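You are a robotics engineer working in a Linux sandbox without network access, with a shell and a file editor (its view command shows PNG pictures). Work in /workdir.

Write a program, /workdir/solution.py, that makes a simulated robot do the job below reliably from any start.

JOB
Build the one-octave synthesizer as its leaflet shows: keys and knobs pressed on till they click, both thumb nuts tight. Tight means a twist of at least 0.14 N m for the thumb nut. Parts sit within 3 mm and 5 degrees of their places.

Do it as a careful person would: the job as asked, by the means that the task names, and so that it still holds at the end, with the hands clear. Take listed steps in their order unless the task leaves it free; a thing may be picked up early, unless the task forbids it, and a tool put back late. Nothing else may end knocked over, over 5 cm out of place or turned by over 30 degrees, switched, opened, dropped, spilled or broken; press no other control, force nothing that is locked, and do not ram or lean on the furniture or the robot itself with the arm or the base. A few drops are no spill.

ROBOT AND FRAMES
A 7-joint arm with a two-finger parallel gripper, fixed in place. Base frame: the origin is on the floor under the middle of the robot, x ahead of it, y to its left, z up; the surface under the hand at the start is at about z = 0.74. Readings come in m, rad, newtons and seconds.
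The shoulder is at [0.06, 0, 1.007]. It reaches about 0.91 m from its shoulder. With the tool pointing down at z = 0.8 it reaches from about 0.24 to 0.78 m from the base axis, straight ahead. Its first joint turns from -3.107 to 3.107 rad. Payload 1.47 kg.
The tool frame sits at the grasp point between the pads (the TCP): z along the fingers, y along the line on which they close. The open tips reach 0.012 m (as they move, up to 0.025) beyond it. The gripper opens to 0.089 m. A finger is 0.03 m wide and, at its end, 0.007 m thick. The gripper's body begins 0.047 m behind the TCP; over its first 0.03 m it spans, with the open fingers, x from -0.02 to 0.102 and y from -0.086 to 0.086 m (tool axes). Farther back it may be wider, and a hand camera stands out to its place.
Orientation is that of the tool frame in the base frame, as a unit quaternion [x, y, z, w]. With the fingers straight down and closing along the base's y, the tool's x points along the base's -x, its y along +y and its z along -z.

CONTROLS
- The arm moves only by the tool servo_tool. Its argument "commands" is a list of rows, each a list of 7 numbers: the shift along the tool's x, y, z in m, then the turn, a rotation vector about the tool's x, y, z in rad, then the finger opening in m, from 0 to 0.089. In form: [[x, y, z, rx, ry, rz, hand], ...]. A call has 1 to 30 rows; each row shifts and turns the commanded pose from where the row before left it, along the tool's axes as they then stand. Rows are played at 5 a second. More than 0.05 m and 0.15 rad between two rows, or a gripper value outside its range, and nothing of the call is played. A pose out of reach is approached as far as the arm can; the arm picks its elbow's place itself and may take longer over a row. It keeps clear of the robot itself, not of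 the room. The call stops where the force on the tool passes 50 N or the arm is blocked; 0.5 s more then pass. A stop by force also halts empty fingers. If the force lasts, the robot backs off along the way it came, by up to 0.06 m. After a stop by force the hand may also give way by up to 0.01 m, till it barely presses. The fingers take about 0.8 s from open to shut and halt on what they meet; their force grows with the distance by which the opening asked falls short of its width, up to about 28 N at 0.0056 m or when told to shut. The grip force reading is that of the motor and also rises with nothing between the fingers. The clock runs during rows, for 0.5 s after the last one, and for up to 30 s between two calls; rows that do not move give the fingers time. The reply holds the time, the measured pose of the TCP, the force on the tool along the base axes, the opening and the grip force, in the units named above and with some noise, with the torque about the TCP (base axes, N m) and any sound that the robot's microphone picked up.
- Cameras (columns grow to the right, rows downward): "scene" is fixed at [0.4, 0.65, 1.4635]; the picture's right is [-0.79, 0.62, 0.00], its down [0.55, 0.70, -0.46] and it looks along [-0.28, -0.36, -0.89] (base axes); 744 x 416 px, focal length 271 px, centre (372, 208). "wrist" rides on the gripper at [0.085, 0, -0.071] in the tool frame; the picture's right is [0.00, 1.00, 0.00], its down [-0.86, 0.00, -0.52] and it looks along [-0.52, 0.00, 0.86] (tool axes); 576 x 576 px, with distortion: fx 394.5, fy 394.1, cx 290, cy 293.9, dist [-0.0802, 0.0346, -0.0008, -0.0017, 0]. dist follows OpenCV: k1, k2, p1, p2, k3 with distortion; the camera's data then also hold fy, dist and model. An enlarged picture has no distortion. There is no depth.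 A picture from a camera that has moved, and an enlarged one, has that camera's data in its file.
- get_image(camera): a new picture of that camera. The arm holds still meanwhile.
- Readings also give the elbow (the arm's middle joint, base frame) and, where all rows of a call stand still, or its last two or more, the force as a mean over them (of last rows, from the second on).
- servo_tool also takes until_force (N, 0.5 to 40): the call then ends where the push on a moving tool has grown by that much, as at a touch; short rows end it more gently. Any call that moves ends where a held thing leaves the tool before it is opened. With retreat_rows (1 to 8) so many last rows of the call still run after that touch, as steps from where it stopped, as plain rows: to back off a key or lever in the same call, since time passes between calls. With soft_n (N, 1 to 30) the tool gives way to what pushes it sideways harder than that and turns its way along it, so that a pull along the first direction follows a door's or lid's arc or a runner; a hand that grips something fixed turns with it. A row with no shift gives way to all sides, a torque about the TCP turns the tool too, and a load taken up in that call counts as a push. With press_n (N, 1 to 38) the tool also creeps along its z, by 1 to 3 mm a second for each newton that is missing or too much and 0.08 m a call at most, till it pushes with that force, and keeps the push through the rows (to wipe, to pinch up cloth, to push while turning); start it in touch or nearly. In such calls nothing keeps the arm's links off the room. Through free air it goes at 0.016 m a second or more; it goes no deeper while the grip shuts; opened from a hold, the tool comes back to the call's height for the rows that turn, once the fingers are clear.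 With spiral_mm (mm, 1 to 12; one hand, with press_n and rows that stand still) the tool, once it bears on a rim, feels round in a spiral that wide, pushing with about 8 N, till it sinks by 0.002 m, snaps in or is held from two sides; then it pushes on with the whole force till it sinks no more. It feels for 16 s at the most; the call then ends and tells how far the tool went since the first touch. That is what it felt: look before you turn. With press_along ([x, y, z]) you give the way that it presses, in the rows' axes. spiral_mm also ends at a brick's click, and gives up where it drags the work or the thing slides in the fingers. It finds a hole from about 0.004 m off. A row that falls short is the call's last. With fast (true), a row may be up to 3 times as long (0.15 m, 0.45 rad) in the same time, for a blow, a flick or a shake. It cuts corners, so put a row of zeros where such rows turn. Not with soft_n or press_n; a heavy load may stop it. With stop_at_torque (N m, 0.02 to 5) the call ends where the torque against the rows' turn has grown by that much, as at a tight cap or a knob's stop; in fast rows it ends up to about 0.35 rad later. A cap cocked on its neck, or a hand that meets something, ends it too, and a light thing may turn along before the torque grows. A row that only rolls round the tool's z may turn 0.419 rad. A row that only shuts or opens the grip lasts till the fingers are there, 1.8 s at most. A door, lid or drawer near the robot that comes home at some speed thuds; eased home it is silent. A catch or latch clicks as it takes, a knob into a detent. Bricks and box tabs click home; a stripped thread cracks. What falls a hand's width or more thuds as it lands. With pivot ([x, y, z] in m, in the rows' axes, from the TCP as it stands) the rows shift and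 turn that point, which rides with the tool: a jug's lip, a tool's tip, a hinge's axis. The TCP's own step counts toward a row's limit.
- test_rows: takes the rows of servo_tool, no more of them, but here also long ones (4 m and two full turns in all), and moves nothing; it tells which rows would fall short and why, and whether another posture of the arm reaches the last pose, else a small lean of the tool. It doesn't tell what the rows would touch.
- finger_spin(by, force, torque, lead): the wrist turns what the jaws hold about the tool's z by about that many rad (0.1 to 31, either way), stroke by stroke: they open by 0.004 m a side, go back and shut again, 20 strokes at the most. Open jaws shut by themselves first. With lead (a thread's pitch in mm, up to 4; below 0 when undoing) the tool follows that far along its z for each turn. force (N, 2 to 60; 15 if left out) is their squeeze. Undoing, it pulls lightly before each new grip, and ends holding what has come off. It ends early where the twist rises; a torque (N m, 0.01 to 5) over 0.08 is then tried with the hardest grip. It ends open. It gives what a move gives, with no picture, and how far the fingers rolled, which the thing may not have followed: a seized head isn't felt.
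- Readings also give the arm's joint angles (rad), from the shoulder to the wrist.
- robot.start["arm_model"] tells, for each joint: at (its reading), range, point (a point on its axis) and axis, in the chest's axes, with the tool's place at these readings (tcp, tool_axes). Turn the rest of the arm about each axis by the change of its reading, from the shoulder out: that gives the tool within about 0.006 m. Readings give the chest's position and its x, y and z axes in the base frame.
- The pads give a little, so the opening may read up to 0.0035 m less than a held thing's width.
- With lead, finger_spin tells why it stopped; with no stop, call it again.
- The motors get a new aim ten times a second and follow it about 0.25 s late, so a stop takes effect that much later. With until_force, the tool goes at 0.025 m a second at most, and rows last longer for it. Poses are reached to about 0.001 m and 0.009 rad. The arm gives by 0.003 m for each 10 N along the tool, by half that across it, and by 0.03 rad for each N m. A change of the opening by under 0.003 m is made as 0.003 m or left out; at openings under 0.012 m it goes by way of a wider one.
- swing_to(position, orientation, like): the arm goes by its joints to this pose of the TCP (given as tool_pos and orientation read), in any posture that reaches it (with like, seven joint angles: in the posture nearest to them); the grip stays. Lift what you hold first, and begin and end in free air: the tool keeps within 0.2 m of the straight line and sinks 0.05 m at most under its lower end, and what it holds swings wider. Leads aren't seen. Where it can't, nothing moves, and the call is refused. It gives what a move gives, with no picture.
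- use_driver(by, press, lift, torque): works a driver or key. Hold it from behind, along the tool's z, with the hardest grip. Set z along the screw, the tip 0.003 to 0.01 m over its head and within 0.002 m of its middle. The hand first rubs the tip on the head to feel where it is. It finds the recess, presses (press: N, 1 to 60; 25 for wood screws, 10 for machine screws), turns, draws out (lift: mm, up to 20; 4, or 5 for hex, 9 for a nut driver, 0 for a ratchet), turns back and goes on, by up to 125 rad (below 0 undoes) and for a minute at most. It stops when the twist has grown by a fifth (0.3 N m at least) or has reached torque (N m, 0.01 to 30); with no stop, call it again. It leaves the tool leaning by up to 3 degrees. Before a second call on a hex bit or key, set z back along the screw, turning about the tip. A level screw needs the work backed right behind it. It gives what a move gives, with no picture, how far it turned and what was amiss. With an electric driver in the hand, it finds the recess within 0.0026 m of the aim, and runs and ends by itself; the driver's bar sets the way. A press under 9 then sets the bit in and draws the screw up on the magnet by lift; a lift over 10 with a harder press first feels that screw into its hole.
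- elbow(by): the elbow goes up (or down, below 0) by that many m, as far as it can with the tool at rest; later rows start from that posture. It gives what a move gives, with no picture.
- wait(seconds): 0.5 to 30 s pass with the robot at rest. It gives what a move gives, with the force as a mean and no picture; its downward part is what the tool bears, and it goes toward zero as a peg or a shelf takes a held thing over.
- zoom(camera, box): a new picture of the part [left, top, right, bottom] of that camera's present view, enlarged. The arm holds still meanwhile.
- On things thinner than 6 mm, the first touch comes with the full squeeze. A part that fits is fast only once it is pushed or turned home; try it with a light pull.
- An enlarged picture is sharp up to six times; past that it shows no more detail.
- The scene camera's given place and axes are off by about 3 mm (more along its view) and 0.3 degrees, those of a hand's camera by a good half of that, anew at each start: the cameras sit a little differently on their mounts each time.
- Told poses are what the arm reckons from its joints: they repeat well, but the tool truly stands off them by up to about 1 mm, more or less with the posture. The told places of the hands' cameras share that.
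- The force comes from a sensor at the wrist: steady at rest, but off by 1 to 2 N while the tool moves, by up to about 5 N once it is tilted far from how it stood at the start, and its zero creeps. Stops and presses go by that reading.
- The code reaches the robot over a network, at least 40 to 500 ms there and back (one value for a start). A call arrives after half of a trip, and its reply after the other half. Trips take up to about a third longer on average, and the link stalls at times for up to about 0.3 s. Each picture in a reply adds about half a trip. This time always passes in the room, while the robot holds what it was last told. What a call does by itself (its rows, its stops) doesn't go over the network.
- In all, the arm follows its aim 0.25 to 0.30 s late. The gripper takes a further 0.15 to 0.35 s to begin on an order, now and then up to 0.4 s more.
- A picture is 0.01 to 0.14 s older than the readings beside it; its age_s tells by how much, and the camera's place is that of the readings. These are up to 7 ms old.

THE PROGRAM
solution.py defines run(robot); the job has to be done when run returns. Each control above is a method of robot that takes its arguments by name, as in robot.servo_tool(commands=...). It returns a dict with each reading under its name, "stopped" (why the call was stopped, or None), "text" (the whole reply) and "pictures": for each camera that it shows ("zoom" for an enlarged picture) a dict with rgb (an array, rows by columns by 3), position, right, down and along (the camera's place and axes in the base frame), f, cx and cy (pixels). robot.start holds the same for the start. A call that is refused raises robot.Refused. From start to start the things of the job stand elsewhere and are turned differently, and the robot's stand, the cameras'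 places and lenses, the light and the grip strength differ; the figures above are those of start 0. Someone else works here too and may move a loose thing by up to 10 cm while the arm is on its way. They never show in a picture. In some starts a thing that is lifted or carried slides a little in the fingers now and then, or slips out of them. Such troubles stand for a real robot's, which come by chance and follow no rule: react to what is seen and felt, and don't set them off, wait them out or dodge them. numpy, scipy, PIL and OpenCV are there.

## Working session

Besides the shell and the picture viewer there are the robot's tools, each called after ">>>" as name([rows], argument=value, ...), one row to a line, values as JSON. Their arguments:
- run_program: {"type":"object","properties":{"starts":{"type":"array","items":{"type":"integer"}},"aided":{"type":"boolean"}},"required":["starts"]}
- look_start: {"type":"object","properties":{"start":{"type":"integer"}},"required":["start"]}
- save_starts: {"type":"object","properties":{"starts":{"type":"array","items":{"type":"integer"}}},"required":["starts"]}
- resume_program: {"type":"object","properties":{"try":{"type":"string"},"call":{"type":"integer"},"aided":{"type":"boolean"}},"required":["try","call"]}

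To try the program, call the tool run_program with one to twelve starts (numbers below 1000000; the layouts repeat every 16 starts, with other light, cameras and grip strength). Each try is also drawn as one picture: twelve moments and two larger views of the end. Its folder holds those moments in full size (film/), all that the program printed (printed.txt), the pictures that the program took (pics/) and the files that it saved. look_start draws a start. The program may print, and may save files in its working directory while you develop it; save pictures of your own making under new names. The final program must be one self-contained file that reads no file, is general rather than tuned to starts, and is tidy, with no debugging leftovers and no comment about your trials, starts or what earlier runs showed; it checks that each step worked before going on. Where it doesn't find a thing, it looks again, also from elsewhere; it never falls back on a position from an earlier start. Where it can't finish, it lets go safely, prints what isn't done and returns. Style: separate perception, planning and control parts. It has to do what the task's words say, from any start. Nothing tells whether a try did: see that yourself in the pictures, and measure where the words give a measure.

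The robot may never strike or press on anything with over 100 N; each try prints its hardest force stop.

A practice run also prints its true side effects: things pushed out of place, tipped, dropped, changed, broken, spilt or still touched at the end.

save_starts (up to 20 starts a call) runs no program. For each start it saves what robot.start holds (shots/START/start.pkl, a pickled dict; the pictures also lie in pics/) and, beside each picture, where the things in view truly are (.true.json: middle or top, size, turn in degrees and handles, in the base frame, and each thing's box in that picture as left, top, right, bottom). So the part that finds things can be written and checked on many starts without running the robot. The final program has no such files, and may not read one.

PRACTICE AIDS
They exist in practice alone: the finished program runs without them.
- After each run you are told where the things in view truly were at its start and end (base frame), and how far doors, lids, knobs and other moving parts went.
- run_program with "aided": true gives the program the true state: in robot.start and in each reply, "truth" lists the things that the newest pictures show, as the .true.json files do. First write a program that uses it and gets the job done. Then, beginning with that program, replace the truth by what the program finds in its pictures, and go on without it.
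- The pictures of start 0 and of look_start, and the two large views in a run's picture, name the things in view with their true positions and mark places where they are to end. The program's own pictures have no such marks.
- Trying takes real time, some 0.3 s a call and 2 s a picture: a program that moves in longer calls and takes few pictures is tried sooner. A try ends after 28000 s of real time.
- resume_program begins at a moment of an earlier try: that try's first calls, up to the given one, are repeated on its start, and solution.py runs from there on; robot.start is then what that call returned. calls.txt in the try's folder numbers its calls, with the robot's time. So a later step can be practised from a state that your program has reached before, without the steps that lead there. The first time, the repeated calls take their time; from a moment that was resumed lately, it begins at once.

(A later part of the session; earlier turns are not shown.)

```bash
                self.travel(shift(*self.kinematics.polar(radius, bearing, 0.56) - (tool @ self.arm.camera)[:3, 3]) @ tool)
                views.append(self.arm.look())
            table = Table(views)
            found = [result for view in views for result in find_things(view, table, [], rests("case"))]
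            best = max(found, key=lambda result: result.support, default=None)
            if best and best.support > 0.6:
                self.world = World(table, best.thing)
                return
        raise Setback("the case isn't to be seen")

    def calibrate_camera(self):
        case, views = self.world.case, []
        for yaw, pitch, distance in ((0, 0.5, 0.36), (90, 0.1, 0.22), (90, 0.6, 0.24), (0, 0, 0.2), (-90, 0.1, 0.22),
                                     (-140, 0.45, 0.26)):
            yaw = heading(case.pose[:3, 1]) + yaw * DEG
            tool = self.planner.viewpoint(case.centre, distance, yaw, pitch, self.obstacles())
            if tool is not None:
                self.travel(tool)
                views.append(self.arm.look())
        result = calibrate(views, case)
        if result is None:
            raise Setback("the case isn't where it was")
        self.arm.mount, self.world.case = result

    def look_down(self, points, distance, swivel=0.0):
        """Pictures from above the points."""
        self.arm.grip(0.089)
        views = []
        for point in points:
            tool = self.planner.overhead(np.r_[point[:2], TABLE_Z], distance, self.obstacles(), swivel)
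            if tool is not None:
                self.travel(tool)
                views.append(self.arm.look())
        return views

    def take_stock(self, views):
        """Updates the case's place and the loose parts from pictures from above."""
        world = self.world
        if any(is_gone(view, world.case) for view in views):
            model = world.case.at(np.eye(4))
            found = [result for view in views for result in find_things(view, world.table, world.fixtures[1:], [model])]
            world.case = max(found, key=lambda result: result.support, default=Fit(world.case, 0)).thing
        world.update(views, sorted({step.kind for step in STEPS[self.done:]}))

    def survey(self, distance=0.42, swivel=0.0):
        """Looks at all of the table that the arm can reach."""
        points = []
        for radius, direction in ((0.36, 1), (0.68, -1)):
            ring = [self.kinematics.polar(radius, bearing) for bearing in np.arange(-2.2, 2.2, 0.02)]
            ring = [point for point in ring if self.world.table.margin(point) > 0.04][::direction]
            count = int(np.ceil(len(ring) * 0.02 * radius / 0.22)) + 1
            points += [ring[i] for i in np.linspace(0, len(ring) - 1, count).astype(int) if ring]
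        self.take_stock(self.look_down(points, distance, swivel))

    # Handling

    def inspect(self, thing, grasp):
        """Finds a part exactly, from just short of the grasp."""
        self.travel(shift(z=0.022) @ grasp.pose(thing) @ shift(z=-0.028))
        view = self.arm.look()
        result = fit_on_table(view, thing, 0.007, 7 * DEG, self.world.obstacles(without=thing))
        if result.support < 0.45 or is_gone(view, result.thing) or not colour_fits(view, result.thing):
            self.world.loose.remove(thing)
            raise Setback(f"the {thing.kind} isn't where it was seen", thing.centre)
        thing.pose = result.thing.pose
        return view

    def points_right_way(self, key, view):
        """The end key is a plain bar; only its label tells which end goes to the back."""
        back, front = label_darkness(view, key, 50), label_darkness(view, key, -50)
        return back is None or back > max(2.5, 1.5 * (front or 0))

    def pick(self, thing, grasp):
        """Takes a part off the table; False if the close look calls for another grasp."""
        arm = self.arm
        arm.grip(max(grasp.opening, 0.04))
        view = self.inspect(thing, grasp)
        if thing.kind == "END key" and grasp.up is None and not self.points_right_way(thing, view):
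            thing.pose = thing.pose @ turn(z=np.pi)
            return False
        tool = grasp.pose(thing)
        arm.opening = grasp.opening
        arm.settle(shift(z=0.024) @ tool)
        if not arm.move(tool, step=0.005, guard=4) and gap(arm.pose, tool)[0] > 0.0025:
            arm.rise(0.04)
            raise Setback(f"the fingers met something beside the {thing.kind}", thing.centre)
        arm.grip(0.0)
        self.world.loose.remove(thing)
        if abs(arm.width - grasp.width) > 0.004:
            arm.grip(grasp.opening)
            arm.rise(0.04)
            raise Setback(f"the fingers didn't close on the {thing.kind}", thing.centre)
        held = inverse(grasp.tool) if grasp.roll else inverse(arm.pose) @ thing.pose
        arm.held = thing.at(shift(y=-held[1, 3] + inverse(grasp.tool)[1, 3]) @ held)
        arm.rise(0.035)
        self.see_held(arm.look())
        return True

    def see_held(self, view):
        """Measures how the part sits in the fingers; tells how well the picture confirms it."""
        held, tool = self.arm.held, view.hand.pose
        pads = tool @ shift(z=tip_length(self.arm.width) - 0.004)
        thing = held.at(tool @ held.pose)
        result = fit(view, thing, pads, [0.002, 0.0015, 0.0007, 0.01, 0.02, 0.02])
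        slid = fit(view, thing, pads, [0.008, 0.0015, 0.008, 0.01, 0.25, 0.02])
        if slid.support > result.support + 0.1:
            result = slid
        if result.support > 0.35:
            self.arm.held = held.at(inverse(tool) @ result.thing.pose)
        return result.support

    def put_down(self, up):
        """Lays the held part on a free spot of the table, with its axis `up` upward."""
        arm = self.arm
        goal, tool = self.planner.set_down(self.world, arm.held, up, arm.aim)
        if goal is None:
            raise Setback("no free spot on the table")
        self.travel(shift(z=0.03) @ tool)
        if not arm.move(tool, step=0.005, guard=3) and gap(arm.pose, tool)[0] > 0.008:
            arm.rise(0.03)
            self.planner.failed.append(tool)
            raise Setback("something is in the way on the table", goal.centre)
        arm.release(0.012)
        arm.move(shift(z=0.01) @ arm.aim @ shift(z=-0.02), step=0.01)
        self.world.loose.append(goal)

    def see_case(self, view, reach):
        """Measures where the case stands, past the hand and what it holds."""
        case = self.world.case
        held = carried(view.hand.pose, 0.0, self.arm.held)[1:]
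        result = fit(view, case, case.pose, [reach, reach, 0.0015, 0, 0, 6 * reach], held)
        if result.support < 0.4:
            raise Setback("the case isn't where it was", case.centre)
        self.world.case = result.thing

    def over_place(self, step, height):
        """The pose of the tool that holds the part over its place, with its underside at this height (mm)."""
        held, place = self.arm.held, step.pose(self.world.case, height)
        if step.kind not in ROUND:
            return place @ inverse(held.pose)
        for yaw in (90, 60, 120, 30, 150, 0, 180):
            tool = place @ hand_down(yaw * DEG) @ shift(*-held.pose[:3, 3])
            if clearance([hand(tool, self.arm.width)], self.world.fixtures[1:]) > 0.02:
                break
        return tool

    def lower_into_place(self, step):
        """Lines the held part up over its pins and lowers it on to them."""
        arm, fitting = self.arm, FITTINGS[step.kind]
        self.travel(self.over_place(step, SAFE_HOVER))
        view = arm.look()
        self.see_held(view)
        self.see_case(view, 0.007)
        for dx, dy in ((0, 0), (0, 0), (0, 1), (0, -1), (0.8, 0), (-0.8, 0)):
            arm.settle(self.over_place(step, fitting.hover))
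            view = arm.look()
            self.see_held(view)
            self.see_case(view, 0.002)
            aside = shift(*self.world.case.pose[:3, :3] @ (dx * MM, dy * MM, 0))
            arm.settle(aside @ self.over_place(step, fitting.hover))
            arm.move(aside @ self.over_place(step, fitting.release), step=0.002, guard=3)
            self.see_held(arm.look())
            part = inverse(self.world.case.pose) @ arm.pose @ arm.held.pose
            underside = transform(part, arm.held.shape.corners[arm.held.shape.corners[:, 2] < MM])[:, 2]
            if underside.max() < fitting.engaged * MM:
                return
            arm.rise((fitting.hover + 2) * MM - underside.min())
        raise Setback(f"the {step.name} doesn't go on")

    def press_home(self, step, clicks):
        """Presses on a part with the shut fingers until it clicks."""
        arm, fitting = self.arm, FITTINGS[step.kind]
        top = transform(step.pose(self.world.case), (0, fitting.press_y * MM, SHAPES[step.kind].high[2]))
        touch = shift(*top) @ hand_down(heading(arm.aim[:3, 0])) @ shift(z=-tip_length(0.0))
        inward = -turn(z=self.kinematics.bearing(top))[:3, 0]
        arm.move(shift(z=0.012) @ touch)
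        arm.grip(0.0)
        if not arm.move(shift(z=0.004) @ touch, step=0.002, guard=4):
            arm.rise(0.02)
            raise Setback(f"the {step.name} stands too high", top)
        for force in fitting.forces:
            if arm.clicks == clicks:
                # The arm yields outward under a push, so it aims a little inward to keep the case from sliding.
                arm.move(shift(*0.03 * (0.12 * inward - UP)) @ touch, step=0.0015, guard=force)
                arm.move(shift(z=0.005) @ touch)
        arm.rise(0.03)
        if arm.clicks == clicks:
            raise Setback(f"the {step.name} doesn't click", top)

    def tighten(self, step):
        for _ in range(6):
            if self.arm.spin(NUT_TORQUE, THREAD_PITCH):
                self.arm.rise(0.04)
                return
        self.arm.rise(0.04)
        raise Setback(f"the {step.name} doesn't get tight")

    def fit_part(self, step):
        clicks = self.arm.clicks
        self.lower_into_place(step)
        if step.kind == "thumb nut":
            self.tighten(step)
        else:
            self.arm.release(0.006)
            self.arm.rise(0.02)
            if FITTINGS[step.kind].forces:
                self.press_home(step, clicks)

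    def recover(self, setback, attempt):
        """Frees the hand and looks again where the trouble was."""
        arm = self.arm
        if arm.held:
            self.put_down(UP)
        if setback.place is not None:
            self.take_stock(self.look_down([setback.place], 0.36, 0.5 * (attempt % 3 - 1)))

    def carry_out(self, step):
        """Gets a part ready, fits it, and starts over after a setback; tells whether it got done."""
        setback = None
        for attempt in range(14):
            try:
                if setback:
                    self.recover(setback, attempt)
                    setback = None
                thing, grasp = self.planner.next_pick(self.world, step.kind)
                if thing is None:
                    self.survey(0.36 + 0.05 * (attempt % 3), 0.4 * (attempt % 3 - 1))
                elif self.pick(thing, grasp):
                    if grasp.up is None:
                        self.fit_part(step)
                        return True
                    self.put_down(grasp.up)
            except Setback as trouble:
                print(f"{step.name}: {trouble}")
                setback = trouble
        return False

    def build(self):
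        self.find_case()
        self.calibrate_camera()
        self.survey()
        while self.done < len(STEPS) and self.carry_out(STEPS[self.done]):
            self.done += 1
            self.world.case = replace(self.world.case, shape=assembly(self.done))
        self.look_down([self.world.case.centre], 0.3)


def run(robot):
    job = Job(robot)
    try:
        job.build()
    except Setback as trouble:
        print(f"Gave up: {trouble}")
    left = [step.name for step in STEPS[job.done:]]
    print("Not done: " + ", ".join(left) if left else "The synthesizer is built.")
EOF
cat > src/z_dev.py <<'EOF'


# ---------------------------------------------------------------- development only
import sys as _sys, pickle as _pickle, time as _time, traceback as _tb
_LOG = []
def _fmt(x):
    if isinstance(x, Thing): return f"<{x.kind} {np.round(x.centre*1000,1)} up{np.round(x.pose[2,:3],2)} y{heading(x.pose[:3,1])/DEG:.1f}>"
    if isinstance(x, Grasp): return f"<w{x.width*1000:.1f} o{x.opening*1000:.0f} c{x.cost:.2f} r{x.roll/DEG:.0f}>"
    if isinstance(x, Step): return x.name
    return ''
class _Rec:
    def __init__(s, robot):
        s._r = robot; s.start = robot.start; s.Refused = robot.Refused; s.n = 0
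        _LOG.append(('start', {}, s._strip(robot.start)))
    def _strip(s, r):
        r = dict(r); r.pop('text', None)
        if 'pictures' in r: r['pictures'] = {k: {a: b for a, b in p.items() if a != 'rgb'} for k, p in r['pictures'].items()}
        return r
    def __getattr__(s, name):
        def call(**k):
            try: r = getattr(s._r, name)(**k)
            except s._r.Refused as e:
                _LOG.append((name, k, str(e))); print('      REFUSED', name, str(e)[:200]); raise
            _LOG.append((name, k, s._strip(r))); s.n += 1
            if r.get('stopped') or r.get('heard'):
                print(f"      #{s.n} {name} t{r.get('t')} z{r['tool_pos'][2]*1000-740.2:.1f} F{r['ft_force']} w{r['width']}", (r.get('stopped') or '')[:90], r.get('heard') or '')
            return r
        return call
def _trace(cls, name):
    f = getattr(cls, name)
    def g(self, *a, **k):
        print(f"  {name} #{_REC.n}", *[_fmt(x) for x in a]); return f(self, *a, **k)
    setattr(cls, name, g)
for _n in ('find_case','calibrate_camera','survey','pick','put_down','lower_into_place','press_home','tighten','recover','take_stock'):
    _trace(Job, _n)
_fit = fit; FITS = []
def fit(view, thing, frame, reach, others=()):
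    r = _fit(view, thing, frame, reach, others)
    who = _sys._getframe(1).f_code.co_name
    if who == 'fit_on_table': who = _sys._getframe(2).f_code.co_name
    if who != 'find_things':
        d = difference(frame, r.thing.pose @ inverse(thing.pose) @ frame)
        print(f"    fit #{_REC.n} {who} {thing.kind} s{r.support:.2f} mm{np.round(d[:3]*1000,1)} deg{np.round(d[3:]/DEG,1)}")
        if _KEEP: FITS.append((_REC.n, who, view, thing, r, others))
    return r
_ld = label_darkness
def label_darkness(*a):
    r = _ld(*a); print('    label', a[2], r); return r
_KEEP = False
_run = run
def run(robot):
    global _REC
    _REC = _Rec(robot); real = _sys.stdout; t0 = _time.process_time()
    np.set_printoptions(suppress=True, linewidth=200)
    if not _KEEP: _sys.stdout = open('out.txt', 'w', buffering=1)
    try: _run(_REC)
    except Exception:
        if _KEEP: raise
        print(_tb.format_exc())
    finally:
        if not _KEEP:
            print('cpu', _time.process_time() - t0); _sys.stdout = real
            _pickle.dump(_LOG, open('log.pkl', 'wb'))
            L = [l.strip()[:110] for l in open('out.txt') if not l.startswith(' ')]
            print(' | '.join(L[-8:]))
EOF
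cat > build.py <<'EOF'
import glob,sys
files=sorted(glob.glob('/workdir/src/[a-y]_*.py'))+([] if 'final' in sys.argv else ['/workdir/src/z_dev.py'])
open('/workdir/solution.py','w').write(''.join(open(f).read() for f in files))
EOF
python3 build.py && cat > tmp/t4.py <<'EOF'
from dev import *
st=pickle.load(open('shots/0/start.pkl','rb')); K=Kinematics(st)
for r in (0.2,0.3,0.5,0.7,0.72,0.74):
    t=time.time(); print(r,K.solve(shift(*K.polar(r,0.5,0.03))@hand_down(0.5)),K.solve(shift(*K.polar(r,0.5,0.03))@hand_down(3.0)),K.solve(shift(*K.polar(r,0.5,0.03))@hand_down(2.0,1.0)),round(time.time()-t,3))
t=time.time(); assembly(20); print(time.time()-t, len(assembly(20).points), len(hand_shape(40).points))
EOF
python3 tmp/t4.py
```

```text
0.2 None None None 0.033
0.3 None None None 0.03
0.5 [ 0.5    0.412  0.     2.124 -0.     0.606 -0.   ] [ 0.5    0.412  0.     2.125 -0.     0.605 -2.5  ] [ 0.136  0.681  0.     1.883  1.016  1.245 -2.557] 0.007
0.7 [ 0.5    1.076  0.     0.956  0.     1.11  -0.   ] [ 0.5    1.075  0.     0.957  0.     1.109 -2.5  ] [ 0.208  1.505  0.     0.416  0.963  1.559 -1.982] 0.01
0.72 [ 0.5    1.245  0.     0.645  0.     1.251 -0.   ] [ 0.5    1.244  0.     0.647  0.     1.25  -2.5  ] None 0.006
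0.74 None None None 0.0
0.22800111770629883 4254 1256
```

```bash
cd /workdir && ls && wc -l src/*.py && cat build.py
```

```text
build.py
pics
runs
shots
solution.py
src
start0
tmp
  193 src/a_geometry.py
  142 src/b_kit.py
  192 src/c_view.py
  217 src/d_find.py
  308 src/e_plan.py
  124 src/f_control.py
  305 src/g_job.py
   65 src/z_dev.py
 1546 total
import glob,sys
files=sorted(glob.glob('/workdir/src/[a-y]_*.py'))+([] if 'final' in sys.argv else ['/workdir/src/z_dev.py'])
open('/workdir/solution.py','w').write(''.join(open(f).read() for f in files))
```

```bash
cd /workdir && cat src/a_geometry.py src/b_kit.py
```

```text
"""Builds the one-octave synthesizer from the parts that lie on the table.

The file has five parts: geometry, the kit, perception, planning and control; the job itself comes last.
Poses are 4 x 4 matrices in the base frame. Lengths are in metres, except in the drawings of shapes (mm).
"""
from dataclasses import dataclass, replace
from functools import cache, cached_property
from itertools import product

import cv2
import numpy as np
from scipy import ndimage
from scipy.optimize import least_squares
from scipy.spatial.transform import Rotation

# ======================================================================================================
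# Geometry
# ======================================================================================================

MM = 0.001
DEG = np.pi / 180
TABLE_Z = 0.7402
UP = np.array([0.0, 0.0, 1.0])


def shift(x=0.0, y=0.0, z=0.0):
    pose = np.eye(4)
    pose[:3, 3] = x, y, z
    return pose


def turn(x=0.0, y=0.0, z=0.0):
    """The pose that turns by the rotation vector (x, y, z)."""
    pose = np.eye(4)
    pose[:3, :3] = cv2.Rodrigues(np.array([x, y, z], float))[0]
    return pose


def nudge(twist):
    return shift(*twist[:3]) @ turn(*twist[3:])


def inverse(pose):
    result = np.eye(4)
    result[:3, :3] = pose[:3, :3].T
    result[:3, 3] = -pose[:3, 3] @ pose[:3, :3]
    return result


def transform(pose, points):
    return np.asarray(points) @ pose[:3, :3].T + pose[:3, 3]


def difference(start, end):
    """The shift and the rotation vector that lead from one pose to another, in the axes of the first."""
    step = inverse(start) @ end
    return np.r_[step[:3, 3], Rotation.from_matrix(step[:3, :3]).as_rotvec()]


def gap(start, end):
    """The distance and the angle between two poses."""
    twist = difference(start, end)
    return np.linalg.norm(twist[:3]), np.linalg.norm(twist[3:])


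def heading(vector):
    return np.arctan2(vector[1], vector[0])


def wrap(angle):
    return (angle + np.pi) % (2 * np.pi) - np.pi


def unit(vectors):
    return vectors / (np.linalg.norm(vectors, axis=-1, keepdims=True) + 1e-12)


def hand_down(yaw, pitch=0.0, roll=0.0):
    """The tool pointing down with its camera side along `yaw`; a pitch above zero raises the camera."""
    return turn(z=yaw) @ turn(x=np.pi + roll) @ turn(y=pitch)


class Solid:
    """A convex body between a lower and an upper outline, both counter-clockwise seen from above."""

    def __init__(self, lower, upper, z0, z1, rounded=False):
        n = len(lower)
        low, high = np.c_[lower, np.full(n, z0)] * MM, np.c_[upper, np.full(n, z1)] * MM
        sides = unit(np.cross(np.roll(low, -1, 0) - low, high - low))
        self.drawing = lower, upper, z0, z1, rounded
        self.corners = np.vstack([low, high])
        self.normals = np.vstack([sides, -UP, UP])
        self.offsets = np.r_[(sides * low).sum(1), -z0 * MM, z1 * MM]
        self.edges = []
        for i in range(n):
            j = (i + 1) % n
            self.edges += [(low[i], low[j], sides[i], -UP, False), (high[i], high[j], sides[i], UP, False),
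                           (low[j], high[j], sides[i], sides[j], rounded)]

    def moved(self, x, y, z):
        lower, upper, z0, z1, rounded = self.drawing
        return Solid(lower + (x, y), upper + (x, y), z0 + z, z1 + z, rounded)

    def distance(self, points):
        """How far the points are outside the farthest face; negative inside."""
        return (points @ self.normals.T - self.offsets).max(-1)

    def hides(self, points, eye):
        """Tells for each point whether its line of sight passes through the solid."""
        outside = points @ self.normals.T - self.offsets + 0.1 * MM
        rate = (eye - points) @ self.normals.T
        crossing = -outside / np.where(np.abs(rate) < 1e-12, 1e-12, rate)
        enter = np.where(rate < 0, crossing, 0).max(1)
        leave = np.where(rate >= 0, crossing, 1).min(1)
        return np.maximum(enter, 0) < leave


def rectangle(x0, x1, y0, y1):
    return np.array([[x0, y0], [x1, y0], [x1, y1], [x0, y1]], float)


def box(x0, x1, y0, y1, z0, z1):
    return Solid(rectangle(x0, x1, y0, y1), rectangle(x0, x1, y0, y1), z0, z1)


def cylinder(x, y, radius, z0, z1, top_radius=None):
    angles = np.linspace(0, 2 * np.pi, 24 if radius > 3 else 12, endpoint=False)
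    circle = np.c_[np.cos(angles), np.sin(angles)]
    return Solid([x, y] + radius * circle, [x, y] + (top_radius or radius) * circle, z0, z1, rounded=True)


class Shape:
    """Solids, and circles drawn on them, with points along all edges that a camera can see."""

    def __init__(self, solids, circles=(), spacing=2.0):
        self.solids, self.circles = solids, circles
        self.corners = np.vstack([solid.corners for solid in solids])
        self.low, self.high = self.corners.min(0), self.corners.max(0)
        self.centre = (self.low + self.high) / 2
        samples = []
        for solid in solids:
            own = np.vstack([self._sample(*edge, spacing * MM) for edge in solid.edges])
            for other in solids:
                if other is not solid:
                    own = own[other.distance(own[:, :3]) > 0.01 * MM]
            samples.append(own)
        for x, y, z, radius in circles:
            for start, end, _, normal, _ in cylinder(x, y, radius, z - 1, z).edges[1::3]:
                samples.append(self._sample(start, end, normal, normal, False, spacing * MM))
        samples = np.vstack(samples)
        self.points, self.tangents, self.face_a, self.face_b = np.split(samples[:, :12], 4, axis=1)
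        self.rounded = samples[:, 12] > 0

    @staticmethod
    def _sample(start, end, face_a, face_b, rounded, spacing):
        count = max(1, round(np.linalg.norm(end - start) / spacing))
        points = start + np.outer((np.arange(count) + 0.5) / count, end - start)
        return np.c_[points, np.tile(np.r_[unit(end - start), face_a, face_b, rounded], (count, 1))]


@dataclass(eq=False)
class Thing:
    """A shape at a place."""
    kind: str
    shape: Shape
    pose: np.ndarray

    @property
    def centre(self):
        return transform(self.pose, self.shape.centre)

    @property
    def corners(self):
        return transform(self.pose, self.shape.corners)

    @property
    def points(self):
        return transform(self.pose, self.shape.points)

    @property
    def upright(self):
        return self.pose[2, 2] > 0.97

    def at(self, pose):
        return replace(self, pose=pose)

    def distance(self, points, far=0.1):
        """How near the nearest of the points comes, up to `far`."""
        local = transform(inverse(self.pose), points)
        local = local[((local > self.shape.low - far) & (local < self.shape.high + far)).all(1)]
        return min(solid.distance(local).min(initial=far) for solid in self.shape.solids) if len(local) else far


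# ======================================================================================================
# The kit. In the case's frame x runs to the right along the keyboard and y to the back, with the origin
# on the table under the middle of the rear row of pins. A part's origin is the middle of its underside.
# ======================================================================================================

KEY_PITCH = 23.5
BLACK_X = [(i - 3) * KEY_PITCH for i in (0, 1, 3, 4, 5)]
WHITE_X = [(i - 3.5) * KEY_PITCH for i in range(8)]
WHITE_ORDER = ["CF key", "DGA key", "EB key", "CF key", "DGA key", "DGA key", "EB key", "END key"]
KNOB_X = {"red knob": -60, "yellow knob": -20, "green knob": 20, "blue knob": 60}
STUD_X = [-106.5, 106.5]
ROUND = ["thumb nut", *KNOB_X]
LEAFLET_LEAN = 0.2


def white_key(tail_left, tail_right):
    return Shape([box(-11.25, 11.25, -57.25, -15.7, 0, 18), box(tail_left, tail_right, -15.7, 57.25, 0, 18)])


def black_key():
    cap = Solid(rectangle(-6, 6, -35.75, 13.3), rectangle(-5.2, 5.2, -31.75, 13.3), 18, 28)
    return Shape([box(-6, 6, -35.75, 35.75, 0, 18), cap])


def knob():
    return Shape([cylinder(0, 0, 9.4, 0, 16), cylinder(0, 0, 9.4, 16, 18, top_radius=7.4)])


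def panel():
    rings = [(x, 9, 12, radius) for x in KNOB_X.values() for radius in (4, 10.5, 13)]
    return Shape([box(-117.5, 117.5, -28, 28, 0, 12)], rings + [(x, 6, 12, 3.1) for x in STUD_X], spacing=3)


def empty_case():
    walls = [box(-117.5, -95.5, -109.5, 50.5, 0, 35), box(95.5, 117.5, -109.5, 50.5, 0, 35),
             box(-95.4, 95.4, 14, 50.5, 0, 35), box(-95.4, 95.4, -109.5, -104.5, 0, 22),
             box(-95.4, 95.4, -104.5, 14, 0, 16)]
    pins = [cylinder(x, y, 2, 16, 25) for xs, ys in ((WHITE_X, (0, -83)), (BLACK_X, (0, -48)))
            for x in xs for y in ys]
    posts = [cylinder(x, 30, 3, 35, 58) for x in KNOB_X.values()] + [cylinder(x, 27, 2.5, 35, 57) for x in STUD_X]
    return Shape(walls + pins + posts, spacing=3)


SHAPES = {"case": empty_case(), "panel": panel(), "black key": black_key(), "CF key": white_key(-11.25, 4.75),
          "DGA key": white_key(-4.75, 4.75), "EB key": white_key(-4.75, 11.25),
          "END key": Shape([box(-11.25, 11.25, -57.25, 57.25, 0, 18)]),
          "thumb nut": Shape([cylinder(0, 0, 10.3, 0, 15)], [(0, 0, 15, 2.7)]),
          **{kind: knob() for kind in KNOB_X}}


@dataclass(frozen=True)
class Fitting:
    """How a kind of part is held and put on. Heights are those of its underside above the table, in mm."""
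    pinch: tuple  # where the finger tips hold it, in its own frame
    yaws: tuple  # the directions of the camera side in that frame, in degrees
    hover: float  # just clear of everything under it
    engaged: float  # it only gets this low with its holes on their pins
    release: float
    press_y: float = 0  # where it is pressed, from its middle
    forces: tuple = ()  # the pushes to try until it clicks


ANY_WAY = tuple(range(90, 450, 30))
FITTINGS = {"black key": Fitting((0, 0, 15), (90,), 36, 24.5, 20, -8, (12, 18, 26)),
            "panel": Fitting((0, 0, 6), (0, 180), 65, 50, 40.5),
            "thumb nut": Fitting((0, 0, 4), ANY_WAY, 64, 55, 48),
            **dict.fromkeys(WHITE_ORDER, Fitting((0, -33, 12.5), (90,), 48, 24.5, 22, -33, (14, 20, 28))),
            **dict.fromkeys(KNOB_X, Fitting((0, 0, 4), ANY_WAY, 65, 54, 49.5, 0, (24, 30, 36)))}


@dataclass(frozen=True)
class Step:
    name: str
    kind: str
    place: tuple  # in the case's frame, mm

    def pose(self, case, height=None):
        """The part's pose in its place, or at a height straight above it."""
        x, y, z = self.place
        return case.pose @ shift(x * MM, y * MM, (z if height is None else height) * MM)


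STEPS = [*(Step(f"black key {i + 1}", "black key", (x, -24, 16)) for i, x in enumerate(BLACK_X)),
         *(Step(f"white key {i + 1} ({note})", kind, (x, -45.5, 16))
           for i, (note, kind, x) in enumerate(zip("CDEFGABC", WHITE_ORDER, WHITE_X))),
         Step("panel", "panel", (0, 21, 35)),
         *(Step(f"{side} thumb nut", "thumb nut", (x, 27, 47)) for side, x in zip(("left", "right"), STUD_X)),
         *(Step(kind, kind, (x, 30, 48)) for kind, x in KNOB_X.items())]


@cache
def assembly(count):
    """The case with the parts of the first steps on it."""
    solids, circles = list(SHAPES["case"].solids), []
    for step in STEPS[:count]:
        solids += [solid.moved(*step.place) for solid in SHAPES[step.kind].solids]
        circles += [np.add(circle, (*step.place, 0)) for circle in SHAPES[step.kind].circles]
    return Shape(solids, circles, spacing=3)


def rests(kind):
    """A thing of this kind in each of the ways in which it can lie."""
    rotations = [np.eye(4)]
    if kind == "black key":
        rotations += [turn(y=90 * DEG), turn(y=-90 * DEG)]
    return [Thing(kind, SHAPES[kind], rotation) for rotation in rotations]


def lying(thing, x, y, yaw=0.0):
    """The thing turned by `yaw` and set on the table with its centre over (x, y)."""
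    thing = thing.at(turn(z=yaw) @ thing.pose)
    centre = thing.centre
    return thing.at(shift(x - centre[0], y - centre[1], TABLE_Z - thing.corners[:, 2].min()) @ thing.pose)


def tip_length(opening):
    """How far the finger tips reach beyond the TCP."""
    return np.interp(opening / MM, [0, 12, 22, 35, 56, 72, 89], [24.3, 25.2, 25.3, 24.6, 21.9, 17.9, 12.5]) * MM


@cache
def hand_shape(opening):
    """The hand in the tool's frame, for an opening in whole millimetres."""
    tip, inner = tip_length(opening * MM) / MM, opening / 2
    elbow = 53 + 0.375 * opening
    solids = [box(-22, 32, -52, 52, -75, -47), box(-22, 32, -52, 52, -150, -75), cylinder(0, 0, 46, -260, -130),
              box(-55, -22, -19, 19, -118, -76), box(32, 100, -15, 15, -105, -62), box(100, 112, -15, 15, -105, -72)]
    for side in (-1, 1):
        def outline(half_width, near, far):
            return rectangle(-half_width, half_width, *sorted([side * near, side * far]))

        solids += [Solid(outline(15, inner, inner + 7), outline(15, inner, inner + 7), tip - 13, tip),
                   Solid(outline(14, inner, inner + 18), outline(14, inner, inner + 13.5), tip - 36, tip - 13),
                   Solid(outline(16, 15, elbow), outline(15, inner + 1, inner + 19), -45, tip - 36),
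                   Solid(outline(16, 15, elbow), outline(16, 15, elbow), -68, -45)]
    return Shape(solids, spacing=5)


def hand(pose, opening):
    return Thing("hand", hand_shape(round(opening / MM)), pose)
```

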